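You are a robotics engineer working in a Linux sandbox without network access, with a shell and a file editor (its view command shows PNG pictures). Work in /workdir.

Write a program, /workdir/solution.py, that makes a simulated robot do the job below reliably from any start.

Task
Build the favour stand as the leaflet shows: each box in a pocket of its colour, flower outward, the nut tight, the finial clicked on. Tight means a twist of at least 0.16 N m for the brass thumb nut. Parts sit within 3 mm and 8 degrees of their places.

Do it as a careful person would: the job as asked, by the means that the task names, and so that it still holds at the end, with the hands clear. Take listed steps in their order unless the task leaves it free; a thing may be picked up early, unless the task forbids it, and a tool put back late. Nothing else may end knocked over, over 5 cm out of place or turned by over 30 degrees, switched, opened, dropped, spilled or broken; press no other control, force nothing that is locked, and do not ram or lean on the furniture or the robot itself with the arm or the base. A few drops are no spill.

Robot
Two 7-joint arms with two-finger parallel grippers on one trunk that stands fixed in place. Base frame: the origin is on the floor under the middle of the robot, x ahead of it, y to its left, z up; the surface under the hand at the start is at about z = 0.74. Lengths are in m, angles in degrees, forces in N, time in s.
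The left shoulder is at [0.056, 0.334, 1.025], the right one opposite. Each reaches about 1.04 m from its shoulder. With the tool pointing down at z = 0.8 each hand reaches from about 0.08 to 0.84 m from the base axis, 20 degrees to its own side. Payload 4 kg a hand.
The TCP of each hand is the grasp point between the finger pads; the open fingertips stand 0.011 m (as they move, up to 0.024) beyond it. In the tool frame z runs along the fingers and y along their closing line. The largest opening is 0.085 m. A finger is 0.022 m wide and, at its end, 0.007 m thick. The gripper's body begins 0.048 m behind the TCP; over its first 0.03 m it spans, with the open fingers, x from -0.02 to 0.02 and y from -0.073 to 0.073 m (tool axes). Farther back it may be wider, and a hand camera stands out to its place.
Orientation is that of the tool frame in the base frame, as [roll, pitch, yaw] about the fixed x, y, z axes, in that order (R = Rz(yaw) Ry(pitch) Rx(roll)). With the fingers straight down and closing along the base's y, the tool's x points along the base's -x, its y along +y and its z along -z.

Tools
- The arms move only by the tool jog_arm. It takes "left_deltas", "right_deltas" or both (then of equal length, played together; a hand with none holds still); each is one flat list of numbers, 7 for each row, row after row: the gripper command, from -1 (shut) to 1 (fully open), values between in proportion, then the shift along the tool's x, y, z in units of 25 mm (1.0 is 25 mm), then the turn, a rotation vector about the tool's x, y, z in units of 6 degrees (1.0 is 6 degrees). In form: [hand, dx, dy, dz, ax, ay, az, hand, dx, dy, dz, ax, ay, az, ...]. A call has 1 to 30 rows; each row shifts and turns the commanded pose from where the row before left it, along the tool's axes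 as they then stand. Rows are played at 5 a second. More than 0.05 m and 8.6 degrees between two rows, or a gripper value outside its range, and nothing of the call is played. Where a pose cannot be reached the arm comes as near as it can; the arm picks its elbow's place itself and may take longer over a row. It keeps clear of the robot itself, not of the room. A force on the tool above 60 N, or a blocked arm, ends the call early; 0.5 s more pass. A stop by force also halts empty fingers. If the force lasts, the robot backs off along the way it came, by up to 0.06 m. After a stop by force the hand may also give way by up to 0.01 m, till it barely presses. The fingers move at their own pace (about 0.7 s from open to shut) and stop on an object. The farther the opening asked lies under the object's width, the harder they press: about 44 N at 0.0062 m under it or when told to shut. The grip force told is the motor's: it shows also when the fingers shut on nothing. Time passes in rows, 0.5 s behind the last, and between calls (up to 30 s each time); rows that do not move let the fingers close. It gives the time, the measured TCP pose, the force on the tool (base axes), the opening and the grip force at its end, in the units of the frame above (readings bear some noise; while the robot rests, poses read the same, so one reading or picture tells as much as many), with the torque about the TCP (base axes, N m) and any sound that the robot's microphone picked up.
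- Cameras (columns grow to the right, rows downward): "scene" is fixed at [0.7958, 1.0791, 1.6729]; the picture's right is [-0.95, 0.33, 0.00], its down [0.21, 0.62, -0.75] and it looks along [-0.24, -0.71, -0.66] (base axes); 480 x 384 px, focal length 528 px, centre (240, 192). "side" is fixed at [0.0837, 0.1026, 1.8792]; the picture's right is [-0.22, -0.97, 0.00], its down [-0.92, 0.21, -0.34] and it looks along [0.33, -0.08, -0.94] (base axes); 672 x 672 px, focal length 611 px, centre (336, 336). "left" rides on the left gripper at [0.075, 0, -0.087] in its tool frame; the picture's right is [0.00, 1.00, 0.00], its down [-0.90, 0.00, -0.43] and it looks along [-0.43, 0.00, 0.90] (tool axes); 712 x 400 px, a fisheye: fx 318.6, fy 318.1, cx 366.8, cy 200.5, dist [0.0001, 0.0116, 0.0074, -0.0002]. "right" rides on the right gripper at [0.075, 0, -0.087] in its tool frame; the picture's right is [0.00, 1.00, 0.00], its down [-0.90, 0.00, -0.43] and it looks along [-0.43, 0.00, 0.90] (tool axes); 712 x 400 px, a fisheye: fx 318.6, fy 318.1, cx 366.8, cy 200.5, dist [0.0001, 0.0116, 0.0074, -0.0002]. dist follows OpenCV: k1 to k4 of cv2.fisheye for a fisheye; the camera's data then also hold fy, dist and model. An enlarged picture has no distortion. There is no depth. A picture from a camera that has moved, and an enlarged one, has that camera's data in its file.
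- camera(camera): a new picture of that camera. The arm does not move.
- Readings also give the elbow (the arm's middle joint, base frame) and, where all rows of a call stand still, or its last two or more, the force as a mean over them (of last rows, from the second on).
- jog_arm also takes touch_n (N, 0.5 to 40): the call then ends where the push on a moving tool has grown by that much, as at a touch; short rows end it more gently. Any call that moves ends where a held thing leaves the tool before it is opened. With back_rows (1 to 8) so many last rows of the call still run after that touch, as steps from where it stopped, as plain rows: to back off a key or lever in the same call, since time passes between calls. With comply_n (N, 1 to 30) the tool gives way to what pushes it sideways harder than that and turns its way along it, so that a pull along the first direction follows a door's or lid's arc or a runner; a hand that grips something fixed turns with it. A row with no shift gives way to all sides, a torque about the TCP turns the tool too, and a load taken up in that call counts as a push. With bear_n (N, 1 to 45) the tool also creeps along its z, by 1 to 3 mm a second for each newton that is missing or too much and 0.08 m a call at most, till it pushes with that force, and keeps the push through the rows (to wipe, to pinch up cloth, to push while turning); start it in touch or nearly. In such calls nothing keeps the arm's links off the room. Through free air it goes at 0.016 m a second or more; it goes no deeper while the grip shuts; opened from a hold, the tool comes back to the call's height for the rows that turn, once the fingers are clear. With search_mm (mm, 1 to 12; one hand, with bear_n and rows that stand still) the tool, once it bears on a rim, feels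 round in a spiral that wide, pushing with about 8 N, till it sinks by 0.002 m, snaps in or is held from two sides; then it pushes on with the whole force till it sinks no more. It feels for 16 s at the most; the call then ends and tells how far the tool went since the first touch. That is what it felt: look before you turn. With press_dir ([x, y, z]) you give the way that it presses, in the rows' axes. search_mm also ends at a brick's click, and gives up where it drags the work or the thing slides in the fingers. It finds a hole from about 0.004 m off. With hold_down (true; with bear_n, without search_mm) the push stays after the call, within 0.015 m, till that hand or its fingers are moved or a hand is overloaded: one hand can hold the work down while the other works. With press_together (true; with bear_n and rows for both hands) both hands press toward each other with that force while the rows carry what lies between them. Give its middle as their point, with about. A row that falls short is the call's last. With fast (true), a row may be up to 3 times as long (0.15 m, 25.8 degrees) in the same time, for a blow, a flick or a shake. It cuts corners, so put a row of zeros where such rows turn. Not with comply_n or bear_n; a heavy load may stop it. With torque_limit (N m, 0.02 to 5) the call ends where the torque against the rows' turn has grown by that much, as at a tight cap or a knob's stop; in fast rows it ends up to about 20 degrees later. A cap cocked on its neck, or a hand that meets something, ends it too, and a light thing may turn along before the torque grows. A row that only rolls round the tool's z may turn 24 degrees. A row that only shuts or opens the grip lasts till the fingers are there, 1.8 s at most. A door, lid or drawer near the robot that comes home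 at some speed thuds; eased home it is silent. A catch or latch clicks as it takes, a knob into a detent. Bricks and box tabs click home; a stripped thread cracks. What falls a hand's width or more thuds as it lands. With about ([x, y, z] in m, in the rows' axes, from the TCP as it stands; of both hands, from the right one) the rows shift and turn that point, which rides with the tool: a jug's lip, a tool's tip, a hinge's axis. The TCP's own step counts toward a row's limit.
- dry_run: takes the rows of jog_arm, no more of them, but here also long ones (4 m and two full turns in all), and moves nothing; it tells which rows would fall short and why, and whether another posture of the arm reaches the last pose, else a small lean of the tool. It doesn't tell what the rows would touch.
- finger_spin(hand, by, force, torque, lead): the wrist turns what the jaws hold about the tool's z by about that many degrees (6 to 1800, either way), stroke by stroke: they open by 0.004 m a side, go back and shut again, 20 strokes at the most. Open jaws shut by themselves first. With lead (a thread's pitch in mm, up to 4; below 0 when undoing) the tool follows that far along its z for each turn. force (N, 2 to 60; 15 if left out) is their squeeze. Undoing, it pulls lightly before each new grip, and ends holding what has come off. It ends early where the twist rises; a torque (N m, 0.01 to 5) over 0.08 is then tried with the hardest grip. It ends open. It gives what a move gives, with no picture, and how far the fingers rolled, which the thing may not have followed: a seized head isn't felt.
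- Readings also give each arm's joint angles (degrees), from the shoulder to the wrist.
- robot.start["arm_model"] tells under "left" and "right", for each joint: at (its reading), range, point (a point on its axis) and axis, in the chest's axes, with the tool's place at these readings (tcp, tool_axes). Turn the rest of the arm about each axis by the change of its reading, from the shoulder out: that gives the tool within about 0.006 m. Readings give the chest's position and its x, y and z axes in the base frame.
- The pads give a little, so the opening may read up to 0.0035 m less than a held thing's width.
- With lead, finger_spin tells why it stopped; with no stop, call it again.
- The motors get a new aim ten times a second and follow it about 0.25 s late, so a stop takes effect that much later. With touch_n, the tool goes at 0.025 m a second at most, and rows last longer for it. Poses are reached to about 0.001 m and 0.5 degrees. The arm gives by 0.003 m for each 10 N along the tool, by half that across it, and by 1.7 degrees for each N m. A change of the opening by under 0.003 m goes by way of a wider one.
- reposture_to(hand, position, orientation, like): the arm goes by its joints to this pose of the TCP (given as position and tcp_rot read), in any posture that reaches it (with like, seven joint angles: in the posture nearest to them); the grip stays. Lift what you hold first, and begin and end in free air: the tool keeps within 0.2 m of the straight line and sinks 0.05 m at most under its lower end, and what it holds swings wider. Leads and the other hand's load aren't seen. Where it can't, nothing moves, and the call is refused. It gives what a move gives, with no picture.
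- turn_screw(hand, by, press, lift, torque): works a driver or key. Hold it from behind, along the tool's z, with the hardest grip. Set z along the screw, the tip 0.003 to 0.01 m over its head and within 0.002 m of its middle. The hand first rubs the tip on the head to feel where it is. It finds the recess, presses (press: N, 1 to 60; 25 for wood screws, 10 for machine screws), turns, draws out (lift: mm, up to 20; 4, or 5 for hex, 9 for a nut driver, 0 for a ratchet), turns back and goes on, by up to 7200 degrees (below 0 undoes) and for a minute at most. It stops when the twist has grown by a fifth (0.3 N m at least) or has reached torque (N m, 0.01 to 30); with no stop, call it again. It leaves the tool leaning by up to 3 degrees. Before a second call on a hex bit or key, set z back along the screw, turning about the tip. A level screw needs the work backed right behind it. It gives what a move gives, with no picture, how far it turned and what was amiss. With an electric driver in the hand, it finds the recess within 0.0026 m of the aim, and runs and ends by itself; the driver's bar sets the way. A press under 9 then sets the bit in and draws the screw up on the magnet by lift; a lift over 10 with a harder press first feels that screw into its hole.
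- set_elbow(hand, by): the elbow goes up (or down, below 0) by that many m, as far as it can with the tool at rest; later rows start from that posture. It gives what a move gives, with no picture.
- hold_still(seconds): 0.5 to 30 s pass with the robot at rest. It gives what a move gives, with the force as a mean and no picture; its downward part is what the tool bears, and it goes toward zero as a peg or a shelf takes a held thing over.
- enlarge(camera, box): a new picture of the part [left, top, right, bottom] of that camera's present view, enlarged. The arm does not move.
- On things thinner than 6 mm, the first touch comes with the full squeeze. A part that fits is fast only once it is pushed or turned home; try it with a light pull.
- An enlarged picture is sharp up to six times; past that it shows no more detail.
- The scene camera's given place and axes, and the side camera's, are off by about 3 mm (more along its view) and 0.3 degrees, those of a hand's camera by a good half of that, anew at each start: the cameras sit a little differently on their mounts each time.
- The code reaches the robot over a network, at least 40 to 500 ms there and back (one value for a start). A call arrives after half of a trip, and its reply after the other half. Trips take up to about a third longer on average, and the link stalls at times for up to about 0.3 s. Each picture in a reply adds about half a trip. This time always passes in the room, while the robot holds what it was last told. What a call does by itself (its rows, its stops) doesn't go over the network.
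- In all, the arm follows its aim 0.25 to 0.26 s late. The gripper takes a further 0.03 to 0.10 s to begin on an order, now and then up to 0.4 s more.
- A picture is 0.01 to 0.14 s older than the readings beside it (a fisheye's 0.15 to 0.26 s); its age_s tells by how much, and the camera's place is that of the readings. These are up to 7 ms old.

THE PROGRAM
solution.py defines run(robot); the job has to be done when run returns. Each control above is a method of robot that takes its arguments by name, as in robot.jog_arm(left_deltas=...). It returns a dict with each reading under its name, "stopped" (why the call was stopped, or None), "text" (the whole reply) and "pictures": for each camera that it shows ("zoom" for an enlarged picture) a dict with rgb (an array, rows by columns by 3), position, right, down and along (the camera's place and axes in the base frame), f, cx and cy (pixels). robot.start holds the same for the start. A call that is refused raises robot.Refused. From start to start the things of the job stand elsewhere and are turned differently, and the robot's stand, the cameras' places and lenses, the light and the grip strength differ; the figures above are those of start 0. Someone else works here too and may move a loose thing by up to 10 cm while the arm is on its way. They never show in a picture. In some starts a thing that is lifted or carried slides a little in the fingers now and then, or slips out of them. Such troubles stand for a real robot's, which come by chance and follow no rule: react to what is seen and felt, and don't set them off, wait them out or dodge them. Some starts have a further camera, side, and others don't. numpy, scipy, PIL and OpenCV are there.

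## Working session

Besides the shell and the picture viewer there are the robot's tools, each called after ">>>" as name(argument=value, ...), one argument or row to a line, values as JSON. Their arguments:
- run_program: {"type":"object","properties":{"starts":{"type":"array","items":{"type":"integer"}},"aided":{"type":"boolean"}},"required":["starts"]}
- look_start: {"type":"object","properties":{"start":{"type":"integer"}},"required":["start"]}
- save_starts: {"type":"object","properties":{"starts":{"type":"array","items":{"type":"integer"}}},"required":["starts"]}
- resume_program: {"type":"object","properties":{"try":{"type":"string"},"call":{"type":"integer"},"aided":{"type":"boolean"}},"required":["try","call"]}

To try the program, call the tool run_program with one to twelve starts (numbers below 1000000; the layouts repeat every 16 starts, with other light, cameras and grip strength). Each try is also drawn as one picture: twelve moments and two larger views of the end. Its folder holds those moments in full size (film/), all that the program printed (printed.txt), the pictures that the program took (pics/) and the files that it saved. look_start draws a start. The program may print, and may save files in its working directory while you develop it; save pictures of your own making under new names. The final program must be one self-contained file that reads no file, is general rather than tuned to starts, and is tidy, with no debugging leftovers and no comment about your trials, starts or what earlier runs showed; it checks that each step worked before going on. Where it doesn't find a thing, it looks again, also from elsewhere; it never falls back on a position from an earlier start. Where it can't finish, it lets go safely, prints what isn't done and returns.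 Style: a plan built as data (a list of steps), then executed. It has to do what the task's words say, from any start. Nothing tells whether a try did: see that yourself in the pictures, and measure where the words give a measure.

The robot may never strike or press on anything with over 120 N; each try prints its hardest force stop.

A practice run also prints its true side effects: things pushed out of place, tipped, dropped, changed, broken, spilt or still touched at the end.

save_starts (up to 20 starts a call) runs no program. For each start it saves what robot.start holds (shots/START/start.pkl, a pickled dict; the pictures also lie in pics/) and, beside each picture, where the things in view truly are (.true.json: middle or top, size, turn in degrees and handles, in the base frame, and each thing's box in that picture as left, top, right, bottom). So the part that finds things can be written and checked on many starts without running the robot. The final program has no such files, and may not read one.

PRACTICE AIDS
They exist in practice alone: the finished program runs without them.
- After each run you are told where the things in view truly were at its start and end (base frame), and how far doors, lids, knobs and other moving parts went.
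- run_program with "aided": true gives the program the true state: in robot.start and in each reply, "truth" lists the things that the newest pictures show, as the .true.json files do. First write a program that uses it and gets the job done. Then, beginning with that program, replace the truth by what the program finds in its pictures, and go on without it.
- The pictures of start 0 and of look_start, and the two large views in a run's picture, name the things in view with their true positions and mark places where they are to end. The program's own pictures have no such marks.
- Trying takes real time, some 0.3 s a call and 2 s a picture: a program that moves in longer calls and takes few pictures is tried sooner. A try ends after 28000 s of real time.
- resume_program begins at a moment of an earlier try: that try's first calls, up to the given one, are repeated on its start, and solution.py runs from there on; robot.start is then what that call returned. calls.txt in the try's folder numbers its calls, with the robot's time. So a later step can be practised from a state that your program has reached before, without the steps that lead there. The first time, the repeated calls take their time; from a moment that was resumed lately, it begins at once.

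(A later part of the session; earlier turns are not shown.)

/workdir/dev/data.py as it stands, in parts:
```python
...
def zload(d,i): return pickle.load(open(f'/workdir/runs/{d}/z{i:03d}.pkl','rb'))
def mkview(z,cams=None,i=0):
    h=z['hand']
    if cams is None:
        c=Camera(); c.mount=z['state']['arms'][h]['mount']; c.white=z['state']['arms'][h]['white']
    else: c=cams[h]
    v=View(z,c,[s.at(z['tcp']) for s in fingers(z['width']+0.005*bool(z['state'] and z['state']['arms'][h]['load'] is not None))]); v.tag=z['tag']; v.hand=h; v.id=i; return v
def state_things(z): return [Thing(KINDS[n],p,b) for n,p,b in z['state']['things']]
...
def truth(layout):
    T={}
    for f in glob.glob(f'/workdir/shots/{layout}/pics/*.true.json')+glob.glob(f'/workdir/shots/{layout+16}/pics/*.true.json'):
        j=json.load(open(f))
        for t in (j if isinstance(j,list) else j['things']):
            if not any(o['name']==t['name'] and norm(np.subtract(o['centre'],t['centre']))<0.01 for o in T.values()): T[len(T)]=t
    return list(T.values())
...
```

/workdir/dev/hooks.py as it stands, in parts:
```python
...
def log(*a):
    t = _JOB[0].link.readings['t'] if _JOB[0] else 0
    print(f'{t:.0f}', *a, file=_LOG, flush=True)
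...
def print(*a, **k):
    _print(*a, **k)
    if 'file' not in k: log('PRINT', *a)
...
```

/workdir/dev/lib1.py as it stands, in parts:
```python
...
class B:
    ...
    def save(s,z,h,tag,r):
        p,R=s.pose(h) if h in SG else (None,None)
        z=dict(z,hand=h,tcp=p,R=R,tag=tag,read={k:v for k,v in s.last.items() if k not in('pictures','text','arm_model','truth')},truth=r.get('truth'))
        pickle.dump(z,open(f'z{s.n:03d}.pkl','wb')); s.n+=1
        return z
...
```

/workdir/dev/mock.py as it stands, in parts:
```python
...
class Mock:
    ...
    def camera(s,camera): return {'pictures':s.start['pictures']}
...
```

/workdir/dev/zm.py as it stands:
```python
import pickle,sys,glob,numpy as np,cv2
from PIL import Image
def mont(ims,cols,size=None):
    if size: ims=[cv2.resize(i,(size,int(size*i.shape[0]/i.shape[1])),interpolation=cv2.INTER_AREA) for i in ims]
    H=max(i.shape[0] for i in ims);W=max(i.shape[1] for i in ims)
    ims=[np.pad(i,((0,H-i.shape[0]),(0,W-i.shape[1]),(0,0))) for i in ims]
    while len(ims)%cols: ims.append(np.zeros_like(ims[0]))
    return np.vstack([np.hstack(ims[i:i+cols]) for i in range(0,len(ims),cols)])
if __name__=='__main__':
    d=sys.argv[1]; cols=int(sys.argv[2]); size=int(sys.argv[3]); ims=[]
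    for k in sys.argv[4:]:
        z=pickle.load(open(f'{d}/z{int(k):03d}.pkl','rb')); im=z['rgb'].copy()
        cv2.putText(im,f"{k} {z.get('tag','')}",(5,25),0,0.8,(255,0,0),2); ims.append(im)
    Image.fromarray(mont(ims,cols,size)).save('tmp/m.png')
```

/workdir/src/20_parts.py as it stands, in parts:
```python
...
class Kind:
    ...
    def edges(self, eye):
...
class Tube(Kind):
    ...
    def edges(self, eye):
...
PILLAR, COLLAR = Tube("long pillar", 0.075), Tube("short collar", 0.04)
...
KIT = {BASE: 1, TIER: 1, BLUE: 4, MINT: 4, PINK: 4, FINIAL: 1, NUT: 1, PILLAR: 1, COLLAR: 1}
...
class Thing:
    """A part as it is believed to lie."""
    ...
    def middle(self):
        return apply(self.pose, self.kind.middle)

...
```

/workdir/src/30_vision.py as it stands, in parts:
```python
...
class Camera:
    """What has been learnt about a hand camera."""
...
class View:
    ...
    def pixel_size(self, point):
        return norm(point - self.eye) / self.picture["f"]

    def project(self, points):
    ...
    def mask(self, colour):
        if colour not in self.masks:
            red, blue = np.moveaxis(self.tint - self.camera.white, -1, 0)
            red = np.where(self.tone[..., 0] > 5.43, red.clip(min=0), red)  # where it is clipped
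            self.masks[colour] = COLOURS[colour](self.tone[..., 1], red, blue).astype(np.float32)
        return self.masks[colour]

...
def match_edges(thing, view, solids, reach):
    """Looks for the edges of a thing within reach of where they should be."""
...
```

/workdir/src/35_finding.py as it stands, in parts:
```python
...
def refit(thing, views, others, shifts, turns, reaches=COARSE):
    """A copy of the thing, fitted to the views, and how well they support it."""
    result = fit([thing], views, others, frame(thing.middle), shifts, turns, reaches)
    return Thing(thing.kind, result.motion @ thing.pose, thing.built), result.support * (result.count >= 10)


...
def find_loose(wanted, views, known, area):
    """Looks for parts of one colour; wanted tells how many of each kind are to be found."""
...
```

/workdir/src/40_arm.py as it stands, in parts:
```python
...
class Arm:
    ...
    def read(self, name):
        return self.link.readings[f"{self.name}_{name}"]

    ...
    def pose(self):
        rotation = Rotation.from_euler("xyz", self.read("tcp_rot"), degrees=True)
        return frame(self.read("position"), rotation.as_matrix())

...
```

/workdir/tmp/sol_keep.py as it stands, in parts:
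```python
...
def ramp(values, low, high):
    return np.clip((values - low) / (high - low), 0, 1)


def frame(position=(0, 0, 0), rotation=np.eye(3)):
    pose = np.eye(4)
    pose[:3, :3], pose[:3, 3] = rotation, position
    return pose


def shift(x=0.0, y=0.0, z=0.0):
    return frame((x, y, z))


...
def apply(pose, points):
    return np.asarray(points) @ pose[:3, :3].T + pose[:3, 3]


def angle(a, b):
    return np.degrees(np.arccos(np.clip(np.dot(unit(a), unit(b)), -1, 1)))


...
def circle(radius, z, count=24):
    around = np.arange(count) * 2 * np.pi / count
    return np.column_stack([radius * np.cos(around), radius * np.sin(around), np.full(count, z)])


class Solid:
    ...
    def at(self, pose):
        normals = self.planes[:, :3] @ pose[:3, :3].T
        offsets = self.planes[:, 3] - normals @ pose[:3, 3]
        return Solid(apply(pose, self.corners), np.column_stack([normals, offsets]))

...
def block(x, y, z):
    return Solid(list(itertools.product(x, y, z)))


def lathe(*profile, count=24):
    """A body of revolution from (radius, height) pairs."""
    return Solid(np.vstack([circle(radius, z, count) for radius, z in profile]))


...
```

```bash
cd /workdir; for r in runs/019_start36 runs/019_start40 runs/021_start32 runs/021_start44; do echo $r; grep -v ' pic ' $r/log.txt | grep -E '^[0-9]+ +\. |REFUSED' | grep -B1 -A2 REFUSED | sed -E 's/ +/ /g; s/ F \[.*Tz [-0-9.]+//' | cut -c1-150; done; grep -n -i -B1 -A1 refus runs/021_start47/calls.txt | cut -c1-400 | head; sed -n 170,180p runs/021_start47/calls.txt | cut -c1-300
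```

```text
runs/019_start36
458 . 210 jog_ r 4 [0.5746, -0.5544, 0.8675] [-19, 33, 20, 119, 73, -32, -50] w 0.0316 20.4 
458 REFUSED reposture_to it found no way there; nothing moved
460 . 211 repo r [0.6131, -0.6226, 0.9421] [0.2, 0.2, 0.8] 2 [-17, 28, 15, 111, 60, -10, -31] w 0.0316 21.0 
462 . 212 repo r [0.6142, -0.6394, 1.0084] [-0.2, -0.3, 0.8] 1 [-15, 23, 11, 104, 41, 10, -4] w 0.0316 20.9 
runs/019_start40
154 . 55 repo r [0.7461, 0.1317, 1.2975] [-0.4, -0.2, -0.8] 4 [57, 33, 43, 69, 81, -16, -15] w 0.0452 14.2 
154 REFUSED reposture_to it found no way there; nothing moved
154 REFUSED reposture_to it found no way there; nothing moved
156 . 56 jog_ r 2 [0.7612, 0.1254, 1.2992] [57, 35, 44, 68, 78, -15, -16] w 0.0452 14.2 
158 . 57 jog_ r 2 [0.7755, 0.117, 1.2984] [56, 36, 44, 66, 76, -12, -18] w 0.0452 14.4 
--
670 . 292 jog_ r 5 [0.4312, 0.0365, 0.846] [22, 37, -2, 115, 98, -34, -43] w 0.0321 25.0 
670 REFUSED reposture_to it found no way there; nothing moved
674 . 293 repo r [0.6554, -0.0159, 0.9438] [0.1, -0.4, 0.1] 1 [28, 32, -2, 100, 73, 6, -62] w 0.0321 25.0 
677 . 294 repo r [0.6478, -0.0934, 1.0351] [0.2, 0.2, -0.2] 0 [36, 28, 0, 85, 44, 47, -76] w 0.0321 25.2 
runs/021_start32
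478 . 221 repo l [0.4867, 0.3065, 0.9051] [0.3, 0.2, 0.5] 1 [12, 15, -1, 128, 56, 19, 52] w 0.0457 8.3 
478 REFUSED reposture_to it found no way there; nothing moved
481 . 222 repo l [0.5531, 0.1804, 0.891] [-0.2, -0.5, -0.3] 0 [27, 23, 12, 123, 73, -3, 79] w 0.0457 7.7 
483 . 223 repo l [0.5264, 0.0611, 0.8616] [-0.4, 0.4, -0.1] 2 [40, 31, 24, 118, 90, -25, 106] w 0.0457 8.2 
runs/021_start44
374 . 180 jog_ r 5 [0.6606, -0.3889, 0.8705] [8, 38, 0, 105, -99, -29, 63] w 0.0311 11.3 
374 REFUSED reposture_to it found no way there; nothing moved
376 . 181 repo r [0.6791, -0.2635, 0.951] [-0.5, 0.5, 0.2] 1 [6, 26, -1, 109, -80, -4, 70] w 0.0311 11.4 
378 . 182 repo r [0.5932, -0.1603, 1.0091] [0.1, 0.1, -0.1] 1 [7, 15, 0, 113, -61, 21, 77] w 0.0311 11.4 
170 364.4 s camera
171 364.7 s enlarge
172 366.1 s jog_arm
173 368.5 s jog_arm
174 370.1 s jog_arm
175 371.9 s jog_arm
176 374.9 s jog_arm
177 376.3 s jog_arm
178 379.9 s reposture_to
179 383.4 s reposture_to
180 385.1 s jog_arm
```

```bash
cd /workdir; ls runs/021_start46/film runs/021_start46/pics | head -30; grep -v ' pic ' runs/021_start46/log.txt | awk '$1>=440' | sed -E 's/ +/ /g; s/ F \[.*Tz [-0-9.]+//' | cut -c1-170 | head -30; dev/py - <<'E'
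from PIL import Image
im=Image.open('/workdir/runs/021_start46/film.png'); print(im.size)
im.crop((0,im.size[1]*0.5,im.size[0],im.size[1])).save('/workdir/tmp/m.png')
E
```

```text
runs/021_start46/film:
00_0s.png
01_32s.png
02_50s.png
03_80s.png
04_96s.png
05_136s.png
06_160s.png
07_217s.png
08_267s.png
09_334s.png
10_396s.png
11_471s.png

runs/021_start46/pics:
000_left.json
000_left.png
000_right.json
000_right.png
000_scene.json
000_scene.png
000_side.json
000_side.png
003_right.json
003_right.png
006_left.json
006_left.png
008_left.json
008_left.png
010_left.json
440 . 185 jog_ l 1 [0.3912, -0.0376, 0.7984] [35, 44, -20, 93, 20, 46, 159] w 0.0571 0.0 
441 . 186 jog_ l 4 [0.3909, -0.0389, 0.8593] [33, 39, -23, 90, 18, 55, 161] w 0.0571 0.1 
441 fit mint box 1 [55] d [-1.48, 0.11, -0.09] [0.6, 0.3, -0.2] sup 1.0 19
441 CONFIRM cpu 0.0 mint box[0.3901, -0.0369, 0.7858]t0.5y-135 misfit [1.6, 0.5]
441 CHOOSE cpu 0.5 right mint box[0.2715, 0.3225, 0.7682]t15.9y-172 grasp 15 cost 7.9 open 0.062 -> [0.393, -0.183, 0.763] True
450 . 188 repo l [0.3604, 0.3593, 1.0702] [0.4, -0.7, 0.2] 0 [-10, -18, 0, 121, -5, 52, 13] w 0.0571 0.1 
454 . 189 repo r [0.3253, -0.1638, 1.057] [-0.6, -0.2, -0.0] 2 [43, -8, -2, 115, 15, 60, 3] w 0.0558 0.1 
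458 . 190 repo r [0.2535, 0.3097, 0.8365] [-0.3, 0.2, -0.5] 2 [62, 55, -34, 68, 49, 57, -8] w 0.0558 0.0 
459 . 191 jog_ r 1 [0.2535, 0.3096, 0.8367] [62, 55, -34, 68, 49, 57, -8] w 0.0621 0.0 
459 fit mint box 1 [56] d [1.02, -1.06, -0.21] [0.2, 0.3, 0.3] sup 1.0 28
459 fit mint box 1 [56] d [1.43, 0.26, -0.01] [0.0, 0.0, -4.9] sup 0.75 28
461 . 193 jog_ r 3 [0.2601, 0.3117, 0.8181] [61, 57, -33, 69, 50, 54, -8] w 0.0621 0.1 
463 . 194 jog_ r 4 {'touch_n': 5} [0.27, 0.3194, 0.7797] [62, 61, -32, 68, 51, 51, -9] w 0.0621 0.0 
465 . 195 jog_ r 1 [0.2699, 0.3194, 0.78] [62, 61, -32, 68, 51, 51, -9] w 0.0453 7.1 
467 . 196 jog_ r 5 [0.2695, 0.3186, 0.8396] [61, 56, -35, 66, 49, 58, -5] w 0.0453 6.9 
467 PICK_UP cpu 0.9 True mint box[0.2725, 0.3208, 0.8277]t15.5y-172
471 . 197 repo r [0.2898, -0.055, 1.0175] [14.3, 34.1, -8.0] 6 [57, 11, -5, 100, 15, 72, -66] w 0.0426 0.1 stopped (right hand): the held thing left the tool; the command
471 PRINT Looking again: the mint box has left the fingers.
471 PRINT Looking again: the right arm has no free way.
471 PRINT Looking again: the right arm has no free way.
471 PRINT Looking again: the right arm has no free way.
471 PRINT Looking again: the right arm has no free way.
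471 PRINT Looking again: the right arm has no free way.
471 PRINT While clearing up: the right arm has no free way.
471 PRINT Not done: four mint boxes in the mint pockets; the long pillar on the rod; the upper tier on the rod; the short collar on the rod; the nut on the stud; the nut 
471 END base[0.4649, -0.1095, 0.8391]t0.0y90 upper tier[0.6136, -0.4195, 0.7618]t5.1y103 nut[0.2734, -0.5457, 0.7503]t30.4y-47 blue box[0.3602, -0.1102, 0.7854]t0.3y-90 b
(1280, 1000)
```

View /workdir/tmp/m.png

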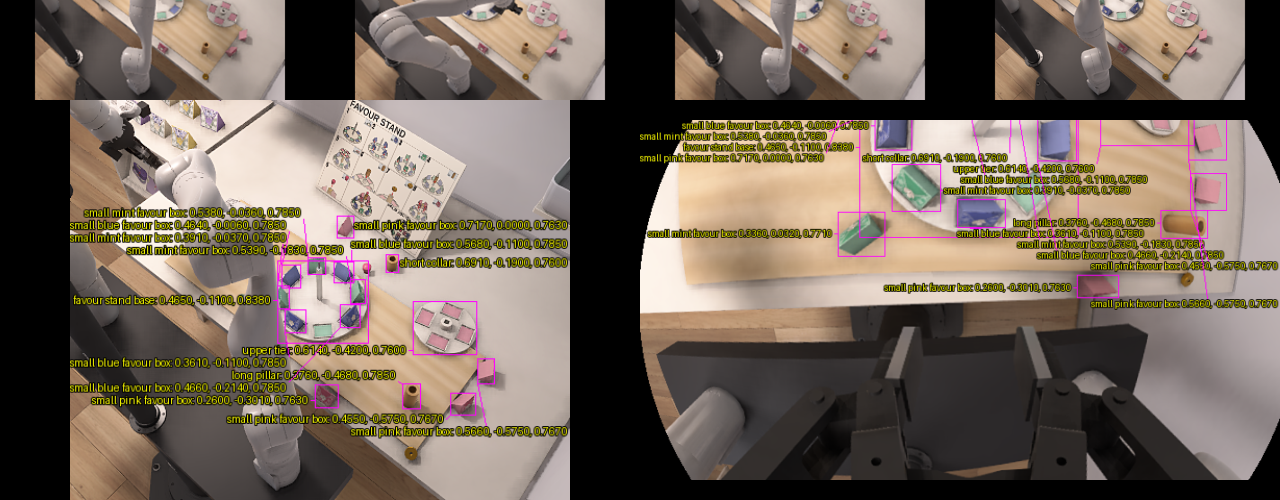

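```bash
cd /workdir; W=700 dev/lg 021_start47 340 9999 | grep -v '^[0-9]* hand' | head -24; grep ' pic ' runs/021_start47/log.txt | tail -38 | awk '{printf "%s ", $3}'; echo; cat tmp/e1.py
```

```text
342 fit base 8 [44] d [0.64,-0.47,-0.0] [-0.0,0.0,-0.4] sup 0.86 61
347 LOWER True err [1.07,-0.44,1.33]
347 SEAT_LOAD True
350 fit mint box 1 [45] d [0.05,0.05,0.14] [-1.3,1.4,0.6] sup 0.84 19
350 CONFIRM mint box[0.4866,0.1132,0.7862]t1.9y136 misfit [0.2,2.0]
350 CHOOSE right long pillar[0.609,-0.3414,0.7562]t90.0y87 grasp 1 cost 10.6 open 0.048 -> [0.414,0.04,0.763] True
364 fit long pillar 1 [47] d [1.0,-0.42,-0.58] [0.3,-0.4,-0.4] sup 0.73 48
364 fit long pillar 1 [47] d [-0.55,0.06,-0.02] [-0.0,-0.0,0.1] sup 0.69 48
372 PICK_UP True long pillar[0.6081,-0.34,0.8156]t89.8y87
372 REFUSED reposture_to it found no way there; nothing moved
372 REFUSED reposture_to it found no way there; nothing moved
375 PRINT Looking again: the long pillar has left the fingers.
427 fit base 9 [48,49,50,51,52,53,54,55,56,57,58,59] d [0.33,0.1,-0.0] [-0.0,-0.0,-0.0] sup 0.94 893
427 FOUND 8 upper tier[0.4311,-0.2024,0.7623]t0.3y87 nut[0.5579,-0.461,0.7452]t180.0y-138 pink box[0.2476,-0.2504,0.771]t0.0y-7 pink box[0.316,-0.3759,0.771]t0.0y83 pink box[0.3036,0.4073,0.771]t0.0y132 pink box[0.6218,-0.149,0.7631]t0.0y152 finial[0.243,-0.1471,0.7635]t0.0y106 short collar[0.6345,-0.3428,0.7929]t171.2y-116
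486 fit base 9 [48,49,50,51,52,53,54,55,56,57,58,59,60,61,62,63,64,65,66,67,68,69,70,71] d [-0.03,0.09,-0.0] [-0.0,-0.0,-0.0] sup 0.94 1705
486 FOUND 8 upper tier[0.4311,-0.2023,0.7623]t0.3y87 nut[0.5574,-0.4602,0.7484]t141.9y-47 pink box[0.2476,-0.2504,0.771]t0.0y-7 pink box[0.316,-0.3759,0.771]t0.0y83 pink box[0.6217,-0.1491,0.7631]t0.0y152 pink box[0.3037,0.4075,0.771]t0.0y133 finial[0.243,-0.1472,0.7635]t0.0y109 short collar[0.6348,-0.3425,0.7933]t8.7y57
539 fit base 9 [60,61,62,63,64,65,66,67,68,69,70,71,72,73,74,75,76,77,78,79,80,81,82] d [0.01,0.01,-0.0] [-0.0,-0.0,-0.0] sup 0.94 1693
539 FOUND 8 upper tier[0.4313,-0.2024,0.7624]t0.2y87 nut[0.558,-0.4605,0.7453]t0.0y26 pink box[0.2478,-0.2504,0.7711]t0.0y-7 pink box[0.6218,-0.1491,0.7631]t0.0y151 pink box[0.3162,-0.3759,0.771]t0.0y83 pink box[0.3037,0.4075,0.771]t0.0y133 finial[0.2431,-0.1472,0.7636]t0.0y107 short collar[0.6349,-0.3427,0.7932]t9.3y77
539 PRINT Cannot go on: no long pillar was found.
539 PRINT Not done: the long pillar on the rod; the upper tier on the rod; the short collar on the rod; the nut on the stud; the nut tight; four pink boxes in the pink pockets; the finial clicked on; a last look,and the hands clear.
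539 END base[0.414,0.0406,0.8393]t0.0y90 blue box[0.4144,-0.0635,0.7856]t0.4y-1 blue box[0.5168,0.0403,0.7865]t2.8y90 blue box[0.4144,0.1437,0.786]t0.9y180 blue box[0.3108,0.0409,0.7865]t2.5y-90 mint box[0.4874,-0.0334,0.7857]t0.4y44 mint box[0.4869,0.1134,0.7862]t1.9y136 mint box[0.3404,0.1145,0.786]t0.2y-135 mint box[0.3406,-0.033,0.7856]t0.6y-46 upper tier[0.4313,-0.2024,0.7624]t0.2y87 nut[0.558,-0.4605,0.7453]t0.0y26 pink box[0.2478,-0.2504,0.7711]t0.0y-7 pink box[0.6218,-0.1491,0.7631]t0.0y151 pink box[0.3162,-0.3759,0.771]t0.0y83 pink box[0.3037,0.4075,0.771]t0.0y133 finial[0.2431,-0.1472,0.7636]t0.0y107 short collar[0.6349,-0.3427,0.7932]t9.3y77
45 46 47 48 49 50 51 52 53 54 55 56 57 58 59 60 61 62 63 64 65 66 67 68 69 70 71 72 73 74 75 76 77 78 79 80 81 82 
from data import *
for n in map(int,sys.argv[1:]):
    V,board,base,T=quick(n); t0=time.time()
    area = block((-0.21, 0.5), (-0.69, 0.69), (0, 2)).at(frame(board))
    th=find_parts(V,[base],area); L=find_leaflet(V,board)
    sup=[refit(t,V,[o for o in th if o is not t],[1e-4]*3,[.1]*3,(0.001,))[1] for t in th]
    print(n,len(th),f'{time.time()-t0:.0f}s minsup {min(sup):.2f} {th[np.argmin(sup)].kind.name}','leaf',(L[:2,3]-board[:2]).round(3),round(np.degrees(np.arctan2(L[1,0],L[0,0]))),' ; '.join(compare([base]+th,T)),flush=True)
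```

```bash
cd /workdir; W=200 dev/lg 021_start44 490 9999 | grep -v '^[0-9]* hand' | grep -v 'fit base' | sed -E 's/(FOUND [0-9]+).*(short collar[^ ]*).*/\1 \2/' | head -50;  grep FOUND runs/021_start44/log.txt | grep -o 'short collar[^y]*'
```

```text
517 LOWER True err [0.09,-0.85,-0.6]
517 SEAT_LOAD True
520 fit upper tier 1 [67] d [-0.4,0.1,0.08] [-0.1,0.2,0.3] sup 1.0 59
520 CONFIRM upper tier[0.4153,-0.0587,0.8508]t0.2y0 misfit [0.5,0.3]
520 CHOOSE right short collar[0.4015,-0.6004,0.756]t107.2y178 grasp 1 cost 18.9 open 0.048 -> [0.416,-0.059,0.864] True
530 fit short collar 1 [69] d [0.35,-6.21,1.19] [-5.3,0.6,4.2] sup 0.3 48
530 PRINT Looking again: the short collar is not where it was.
578 fit upper tier 1 [70,71,72,73,74,75,76,77,78,79,80,81] d [0.0,0.09,-0.0] [-0.0,-0.0,-0.1] sup 0.99 513
578 FOUND 7 nut[0.4682,-0.4496,0.7532]t180.0y-140 pink box[0.3056,-0.3821,0.77]t2.3y-163 pink box[0.5189,-0.5169,0.7656]t15.0y145 pink box[0.2094,-0.4959,0.7658]t12.1y172 pink box[0.2158,0.2457,0.7671
578 CHOOSE right pink box[0.5189,-0.5169,0.7656]t15.0y145 grasp 14 cost 2.6 open 0.062 -> [0.434,0.177,0.748] False
595 fit pink box 1 [82] d [0.01,1.93,0.92] [-3.0,1.4,-1.3] sup 1.0 28
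595 fit pink box 1 [82] d [2.06,1.62,0.0] [0.0,0.0,3.4] sup 0.51 28
602 PICK_UP True pink box[0.5192,-0.516,0.8269]t11.9y144
614 SET_ASIDE 
614 PRINT Looking again: no way was found to bring the short collar to its place.
664 fit upper tier 1 [84,85,86,87,88,89,90,91,92,93,94,95] d [0.04,0.09,-0.0] [-0.0,0.0,-0.0] sup 1.0 512
664 FOUND 7 nut[0.4682,-0.4492,0.7534]t0.0y98 pink box[0.4341,0.1776,0.7709]t0.0y149 pink box[0.306,-0.3823,0.771]t0.0y-163 pink box[0.2106,-0.495,0.7682]t11.9y173 pink box[0.2159,0.2458,0.7667]t14.2y
664 CHOOSE right short collar[0.4014,-0.6005,0.7565]t108.1y177 grasp 1 cost 18.2 open 0.048 -> [0.416,-0.059,0.864] True
681 fit short collar 1 [97] d [0.43,-8.73,0.85] [-6.5,0.1,1.5] sup 0.29 48
681 PRINT Looking again: the short collar is not where it was.
730 fit upper tier 1 [98,99,100,101,102,103,104,105,106,107,108,109] d [-0.01,0.13,-0.0] [-0.0,-0.0,-0.0] sup 1.0 510
730 FOUND 7 nut[0.4682,-0.4494,0.7533]t0.0y101 pink box[0.4341,0.1776,0.7709]t0.0y149 pink box[0.3058,-0.3822,0.7709]t0.0y-163 pink box[0.2099,-0.4954,0.7666]t11.6y172 pink box[0.2161,0.2459,0.767]t14
730 PRINT Looking again: no way was found to bring the short collar to its place.
784 fit upper tier 1 [110,111,112,113,114,115,116,117,118,119,120,121] d [-0.03,0.07,-0.0] [-0.0,0.0,-0.0] sup 1.0 512
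784 FOUND 7 nut[0.4684,-0.4489,0.7533]t0.0y101 pink box[0.3061,-0.3821,0.7709]t0.0y-163 pink box[0.4341,0.1777,0.7709]t0.0y150 pink box[0.2104,-0.4949,0.7673]t10.7y172 pink box[0.216,0.2459,0.7669]t15
784 CHOOSE right short collar[0.4014,-0.6002,0.7563]t107.2y177 grasp 1 cost 15.8 open 0.048 -> [0.416,-0.058,0.864] True
800 fit short collar 1 [123] d [-0.05,-7.92,0.86] [-7.4,-0.5,0.8] sup 0.31 48
800 PRINT Looking again: the short collar is not where it was.
848 fit upper tier 1 [124,125,126,127,128,129,130,131,132,133,134,135] d [0.08,0.08,-0.0] [0.0,-0.0,0.0] sup 1.0 515
848 FOUND 7 nut[0.4684,-0.4492,0.7533]t180.0y-143 pink box[0.3061,-0.3821,0.7709]t0.0y-163 pink box[0.2104,-0.4951,0.7674]t11.3y172 pink box[0.4342,0.1777,0.7709]t0.0y149 pink box[0.2159,0.2461,0.7669
848 PRINT Looking again: no way was found to bring the short collar to its place.
848 PRINT Not done: the short collar on the rod; the nut on the stud; the nut tight; four pink boxes in the pink pockets; the finial clicked on; a last look,and the hands clear.
848 END base[0.4161,-0.0586,0.839]t0.0y90 blue box[0.3128,-0.0593,0.7862]t2.6y-89 blue box[0.4165,-0.1626,0.7851]t1.0y0 blue box[0.519,-0.059,0.7859]t2.4y90 blue box[0.4167,0.0444,0.7857]t0.9y180 mint
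short collar[0.4003, -0.6008, 0.7558]t106.7
short collar[0.4015, -0.6004, 0.756]t107.2
short collar[0.4013, -0.6008, 0.7557]t107.6
short collar[0.4014, -0.6005, 0.7565]t108.1
short collar[0.4011, -0.6008, 0.7559]t107.7
short collar[0.4014, -0.6002, 0.7563]t107.2
short collar[0.4005, -0.6, 0.757]t106.6
```

```bash
cd /workdir; cat > tmp/w1.py <<'E'
from data import *
from zm import mont
from PIL import Image
def crops(run,ids,centre,r=0.07,things=None,size=300):
    out=[]
    for i in ids:
        z=zload(run,i); v=mkview(z,i=i); p=v.project(np.array(centre)); h=r/v.pixel_size(np.array(centre))
        if not (0<p[0]<v.size[0] and 0<p[1]<v.size[1]): continue
        s=size/(2*h); M=np.array([[s,0,size/2-s*p[0]],[0,s,size/2-s*p[1]]])
        im=cv2.warpAffine(z['rgb'],M,(size,size),flags=cv2.INTER_CUBIC)
        for t in (things if things is not None else []):
            for e in t.kind.edges(apply(inv(t.pose),v.eye)):
                for q in v.project(apply(t.pose,e.points)) if len(e.points) else []:
                    q=M@[*q,1]
                    if abs(q).max()<999: cv2.circle(im,tuple(q.round().astype(int)),1,(0,0,255),-1)
        cv2.putText(im,str(i),(3,18),0,0.6,(255,0,0),2); out.append(im)
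    return out
if __name__=='__main__':
    a=crops('021_start47',[45,46,47]+list(range(54,60)),(0.62,-0.343,0.77),0.1)
    t=[t for t in state_things(zload('021_start44',69)) if t.kind is COLLAR]
    b=crops('021_start44',[68,69]+list(range(76,82)),(0.4015,-0.6,0.756),0.05,t)
    Image.fromarray(mont(a+b,5)).save('/workdir/tmp/m.png')
E
dev/py tmp/w1.py; dev/py -c "
from data import *
for n in (12,15): print([ (t['centre'],t['tilt']) for t in truth(n) if 'collar' in t['name'] or 'pillar' in t['name']])"; grep -m1 FOUND runs/021_start47/log.txt | grep -oE '(short collar|long pillar)[^y]*'
```

```text
[([0.666, -0.394, 0.777], 0), ([0.402, -0.598, 0.76], 0)]
[([0.609, -0.342, 0.756], 90), ([0.338, -0.448, 0.76], 0)]
long pillar[0.609, -0.3414, 0.7562]t90.0
short collar[0.3375, -0.4479, 0.76]t0.0
```

View /workdir/tmp/m.png

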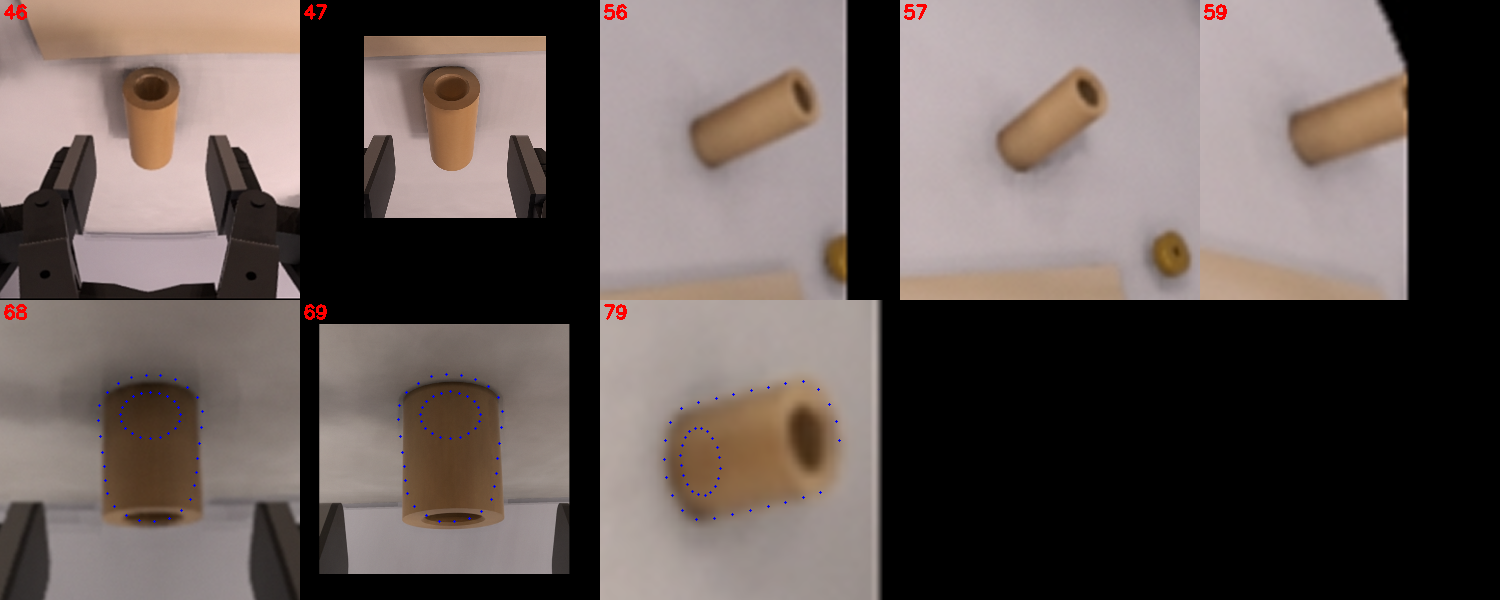

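```bash
cd /workdir; cat > dev/rs.py <<'E'
"""re-run a survey offline: rs.py RUN first last [colour]"""
from data import *
import data
def survey_views(run,a,b):
    zs=[zload(run,i) for i in range(a,b+1)]
    try: st=zload(run,b+1)
    except Exception: st=zs[-1]
    cams={}
    for h in ('left','right'):
        c=cams[h]=Camera(); c.mount=st['state']['arms'][h]['mount']; c.white=st['state']['arms'][h]['white']
    V=[mkview(z,cams,a+i) for i,z in enumerate(zs) if 'circle' not in z['tag']]
    things=state_things(st); stand=[t for t in things if t.built]; board=st['state']['board']
    area=[block((-0.21, 0.5), (-0.69, 0.69), (0, 0.87)).at(frame(board)), lathe((0.03, 0), (0.03, 0.2)).at(stand[0].pose)]
    return V,stand,area,things,board
def desc(t): return f'{t.kind.name}{t.middle.round(4)}t{angle(t.pose[:3,2],[0,0,1]):.0f}'
if __name__=='__main__':
    V,stand,area,things,board=survey_views(sys.argv[1],int(sys.argv[2]),int(sys.argv[3]))
    colour=sys.argv[4]
    _r=data.refit
    def refit2(t,views,*a):
        r=_r(t,views,*a); print('  ',desc(t),'->',desc(r[0]),round(r[1],2)); return r
    data.refit=refit2
    known=stand+[t for t in things if not t.built and t.kind.colour!=colour]
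    print([desc(t) for t in find_loose({k:c for k,c in KIT.items() if k.colour==colour and not any(t.kind is k for t in known if c==1)},V,known,area)])
E
dev/py dev/rs.py 021_start44 70 81 wood | head -30; dev/py dev/rs.py 021_start47 48 59 wood | head -40
```

```text
   short collar[ 0.468 -0.45   0.754]t0 -> short collar[ 0.4688 -0.4492  0.7581]t2 0.44
   short collar[ 0.472 -0.448  0.757]t90 -> short collar[ 0.4742 -0.4487  0.7546]t84 0.4
   short collar[ 0.47  -0.454  0.748]t30 -> short collar[ 0.47   -0.4531  0.7478]t25 0.51
   short collar[ 0.47  -0.454  0.748]t150 -> short collar[ 0.47   -0.4532  0.7479]t155 0.52
   short collar[ 0.472 -0.448  0.757]t90 -> short collar[ 0.4742 -0.4487  0.7546]t84 0.4
   short collar[ 0.474 -0.454  0.754]t60 -> short collar[ 0.4763 -0.4558  0.7527]t65 0.41
   short collar[ 0.4  -0.6   0.76]t0 -> short collar[ 0.4014 -0.5991  0.7571]t2 0.63
   short collar[ 0.4   -0.604  0.757]t90 -> short collar[ 0.4013 -0.6008  0.7557]t108 0.68
   short collar[ 0.4   -0.604  0.754]t30 -> short collar[ 0.4015 -0.6064  0.753 ]t22 0.55
   short collar[ 0.4   -0.604  0.754]t150 -> short collar[ 0.4016 -0.606   0.753 ]t159 0.55
   short collar[ 0.4   -0.61   0.748]t60 -> short collar[ 0.4011 -0.6107  0.7467]t81 0.42
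   short collar[ 0.4   -0.61   0.748]t120 -> short collar[ 0.4011 -0.6109  0.7466]t99 0.43
   short collar[ 0.4013 -0.6008  0.756 ]t90 -> short collar[ 0.4011 -0.6018  0.7559]t90 0.56
['short collar[ 0.4013 -0.6008  0.7557]t108']
   short collar[ 0.556 -0.458  0.739]t0 -> short collar[ 0.5582 -0.4626  0.7328]t7 0.55
   short collar[ 0.554 -0.462  0.745]t90 -> short collar[ 0.5494 -0.4642  0.7472]t106 0.4
   short collar[ 0.558 -0.462  0.742]t30 -> short collar[ 0.5594 -0.465   0.7341]t19 0.59
   short collar[ 0.558 -0.462  0.742]t150 -> short collar[ 0.5593 -0.4651  0.7342]t161 0.58
   short collar[ 0.556 -0.454  0.751]t60 -> short collar[ 0.5544 -0.45    0.756 ]t53 0.47
   short collar[ 0.556 -0.454  0.751]t120 -> short collar[ 0.5543 -0.45    0.7562]t128 0.48
   short collar[ 0.636 -0.344  0.787]t0 -> short collar[ 0.635  -0.343   0.7924]t7 0.66
   long pillar[ 0.638 -0.344  0.781]t0 -> long pillar[ 0.6358 -0.3445  0.7767]t1 0.64
   short collar[ 0.634 -0.34   0.793]t90 -> short collar[ 0.634  -0.3401  0.7955]t97 0.31
   short collar[ 0.634 -0.342  0.79 ]t30 -> short collar[ 0.6345 -0.3431  0.7926]t8 0.67
   short collar[ 0.634 -0.342  0.79 ]t150 -> short collar[ 0.6345 -0.3428  0.7929]t171 0.68
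   short collar[ 0.636 -0.342  0.79 ]t60 -> short collar[ 0.6336 -0.3411  0.7949]t80 0.31
   short collar[ 0.636 -0.342  0.79 ]t120 -> short collar[ 0.6343 -0.3408  0.7949]t100 0.31
   short collar[ 0.336 -0.448  0.766]t0 -> short collar[ 0.3366 -0.4486  0.7592]t3 0.63
   short collar[ 0.336 -0.446  0.766]t90 -> short collar[ 0.3369 -0.4476  0.7599]t104 0.53
   long pillar[ 0.338 -0.446  0.784]t0 -> long pillar[ 0.3398 -0.445   0.778 ]t10 0.46
   short collar[ 0.336 -0.45   0.76 ]t30 -> short collar[ 0.3355 -0.4528  0.7562]t17 0.59
   short collar[ 0.336 -0.45   0.76 ]t150 -> short collar[ 0.3354 -0.4529  0.7562]t162 0.61
   short collar[ 0.336 -0.448  0.76 ]t60 -> short collar[ 0.3374 -0.4445  0.765 ]t69 0.34
   short collar[ 0.336 -0.448  0.76 ]t120 -> short collar[ 0.3371 -0.4446  0.765 ]t111 0.34
   short collar[ 0.3366 -0.4486  0.76  ]t0 -> short collar[ 0.3367 -0.4482  0.7599]t0 0.58
['short collar[ 0.6345 -0.3428  0.7929]t171']
```

```bash
cd /workdir; cat > tmp/w2.py <<'E'
from rs import *
from zm import mont
from PIL import Image
def panel(v,t,colour,size=240,r=0.05,solids=(),reach=0.001):
    p=v.project(t.middle); h=r/v.pixel_size(t.middle)
    if not (0<p[0]<v.size[0] and 0<p[1]<v.size[1]): return []
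    s=size/(2*h); M=np.array([[s,0,size/2-s*p[0]],[0,s,size/2-s*p[1]]])
    im=cv2.warpAffine(v.picture['rgb'],M,(size,size),flags=cv2.INTER_CUBIC)
    mk=cv2.warpAffine((v.mask(colour).clip(0,1)*255).astype(np.uint8),M,(size,size)); mk=np.dstack([mk]*3)
    m=match_edges(t,v,list(solids),reach); txt=''
    if m:
        ok=(abs(m.offsets)<np.hypot(1.2*m.pixel,0.0007))*ramp(m.contrast,0.15,0.45); txt=f'{ok.mean():.2f}'
        for a,b,o in zip(v.project(m.points),v.project(m.points+m.normals*m.offsets[:,None]),ok):
            a=(M@[*a,1]).round().astype(int); b=(M@[*b,1]).round().astype(int)
            cv2.line(im,tuple(a),tuple(b),(0,0,255),1); cv2.circle(im,tuple(a),2,(int(255*(1-o)),int(255*o),0),-1)
    cv2.putText(im,f'{v.id} {txt}',(3,18),0,0.6,(255,0,0),2)
    return [np.vstack([im,mk])]
if __name__=='__main__':
    ims=[]
    for run,a,b,t in (('021_start44',70,81,Thing(COLLAR,shift(0.402,-0.598,0.74))),('021_start47',48,59,Thing(PILLAR,shift(0.636,-0.344,0.74)))):
        V,stand,area,things,board=survey_views(run,a,b)
        for v in V: ims+=panel(v,t,'wood',r=t.kind.radius+0.01)
    Image.fromarray(mont(ims,7)).save('/workdir/tmp/m.png')
E
dev/py tmp/w2.py
```

```text
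(no output)
```

View /workdir/tmp/m.png

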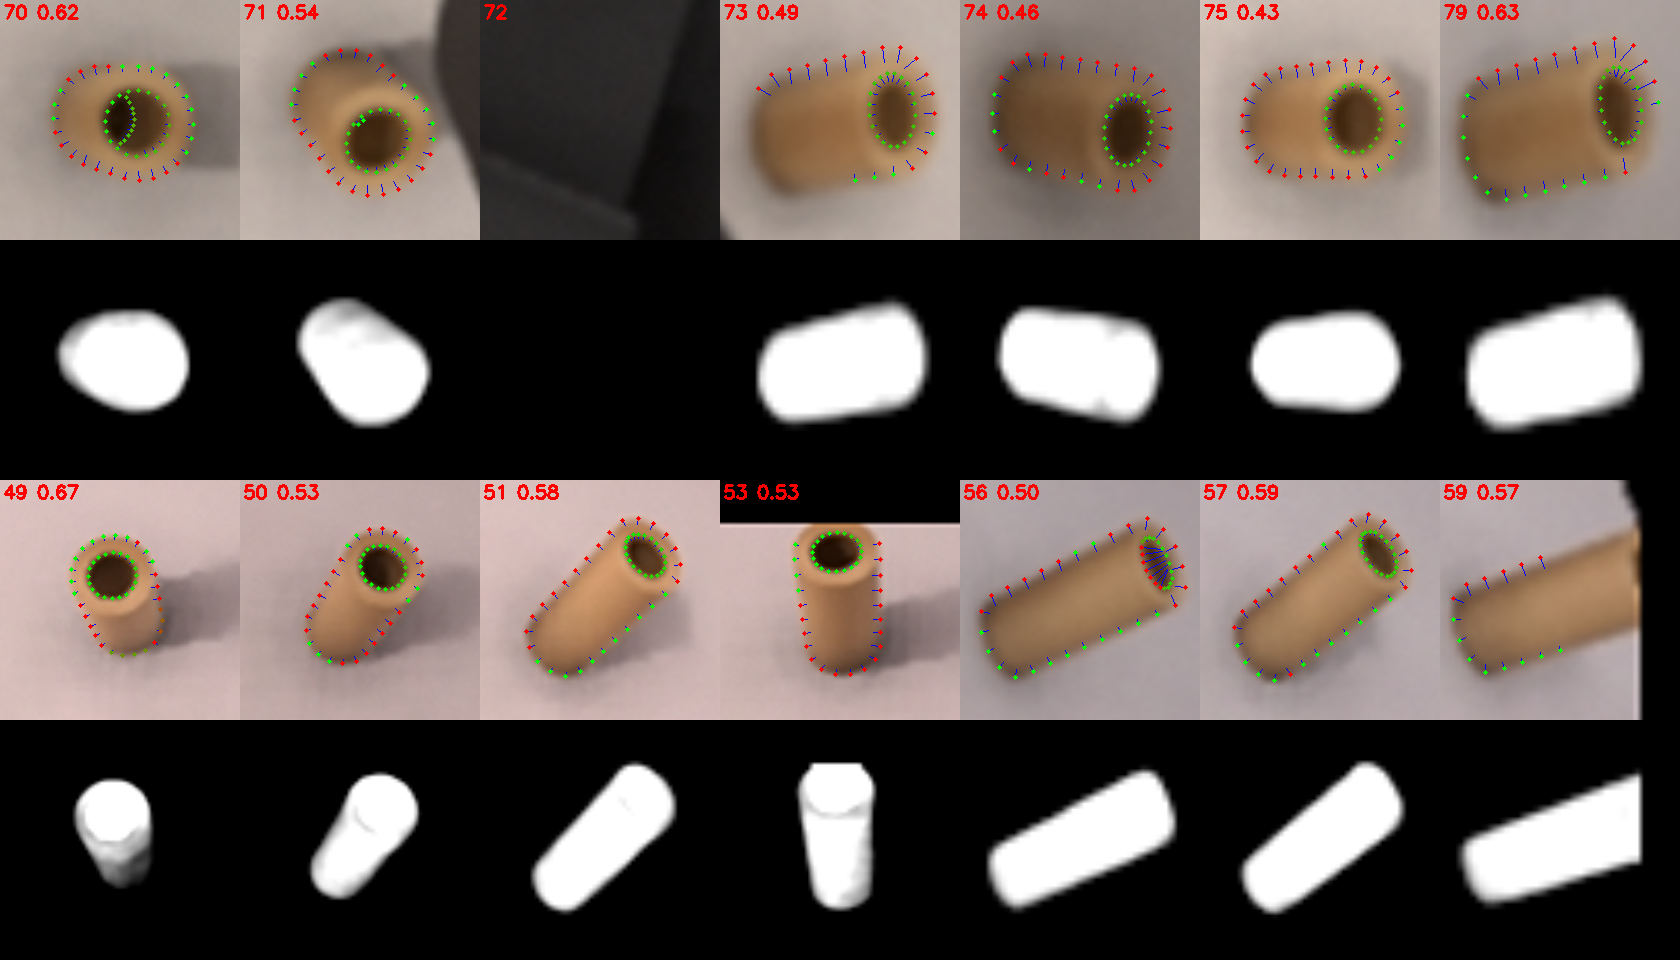

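```bash
cd /workdir; cat > tmp/w3.py <<'E'
from w2 import *
for n in (12,15,0,3): print([(t['name'],t['size']) for t in truth(n) if 'collar' in t['name'] or 'pillar' in t['name']])
ims=[]
for d in sorted(glob.glob('/workdir/runs/02[01]_start*'))+sorted(glob.glob('/workdir/runs/019_start*')):
    run=d.split('/')[-1]; L=open(d+'/log.txt').read().split('\n')
    seen=set()
    for l in L:
        w=l.split()
        if len(w)>5 and w[1]=='fit' and w[3] in('pillar','collar') and w[5].endswith(']'):
            i=int(w[5][1:-1])
            if i in seen: continue
            seen.add(i); z=zload(run,i)
            if 'pick_up' not in z['tag']: continue
            v=mkview(z,i=i); t=[t for t in state_things(z) if w[3] in t.kind.name][0]
            s,a=refit(t,[v],[],(0.004,0.004,0.001),(3,3,8)); m=match_edges(s,v,[],0.001)
            side=abs(np.abs(m.normals@s.pose[:3,2]))<0.1; r=norm((apply(inv(s.pose),m.points))[:,:2],axis=1); side&=r>0.014
            print(run,i,w[3],round(a,2),'side off mm',np.median(m.offsets[side]*1e3).round(2),'px mm',(m.pixel[0]*1e3).round(2),'white',v.camera.white.round(2))
            if a<0.9 and len(ims)<10: ims+=panel(v,s,'wood',size=300,r=s.kind.radius+0.01)
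Image.fromarray(mont(ims,5)).save('/workdir/tmp/m.png')
E
PYTHONPATH=tmp dev/py tmp/w3.py
```

```text
Traceback (most recent call last):
  File "/workdir/tmp/w3.py", line 1, in <module>
    from w2 import *
  File "/workdir/tmp/w2.py", line 1, in <module>
    from rs import *
  File "/workdir/dev/rs.py", line 2, in <module>
    from data import *
  File "/workdir/dev/data.py", line 2, in <module>
    from vz import *
  File "/workdir/dev/vz.py", line 1, in <module>
    import pickle,numpy as np,cv2
ModuleNotFoundError: No module named 'cv2'
```

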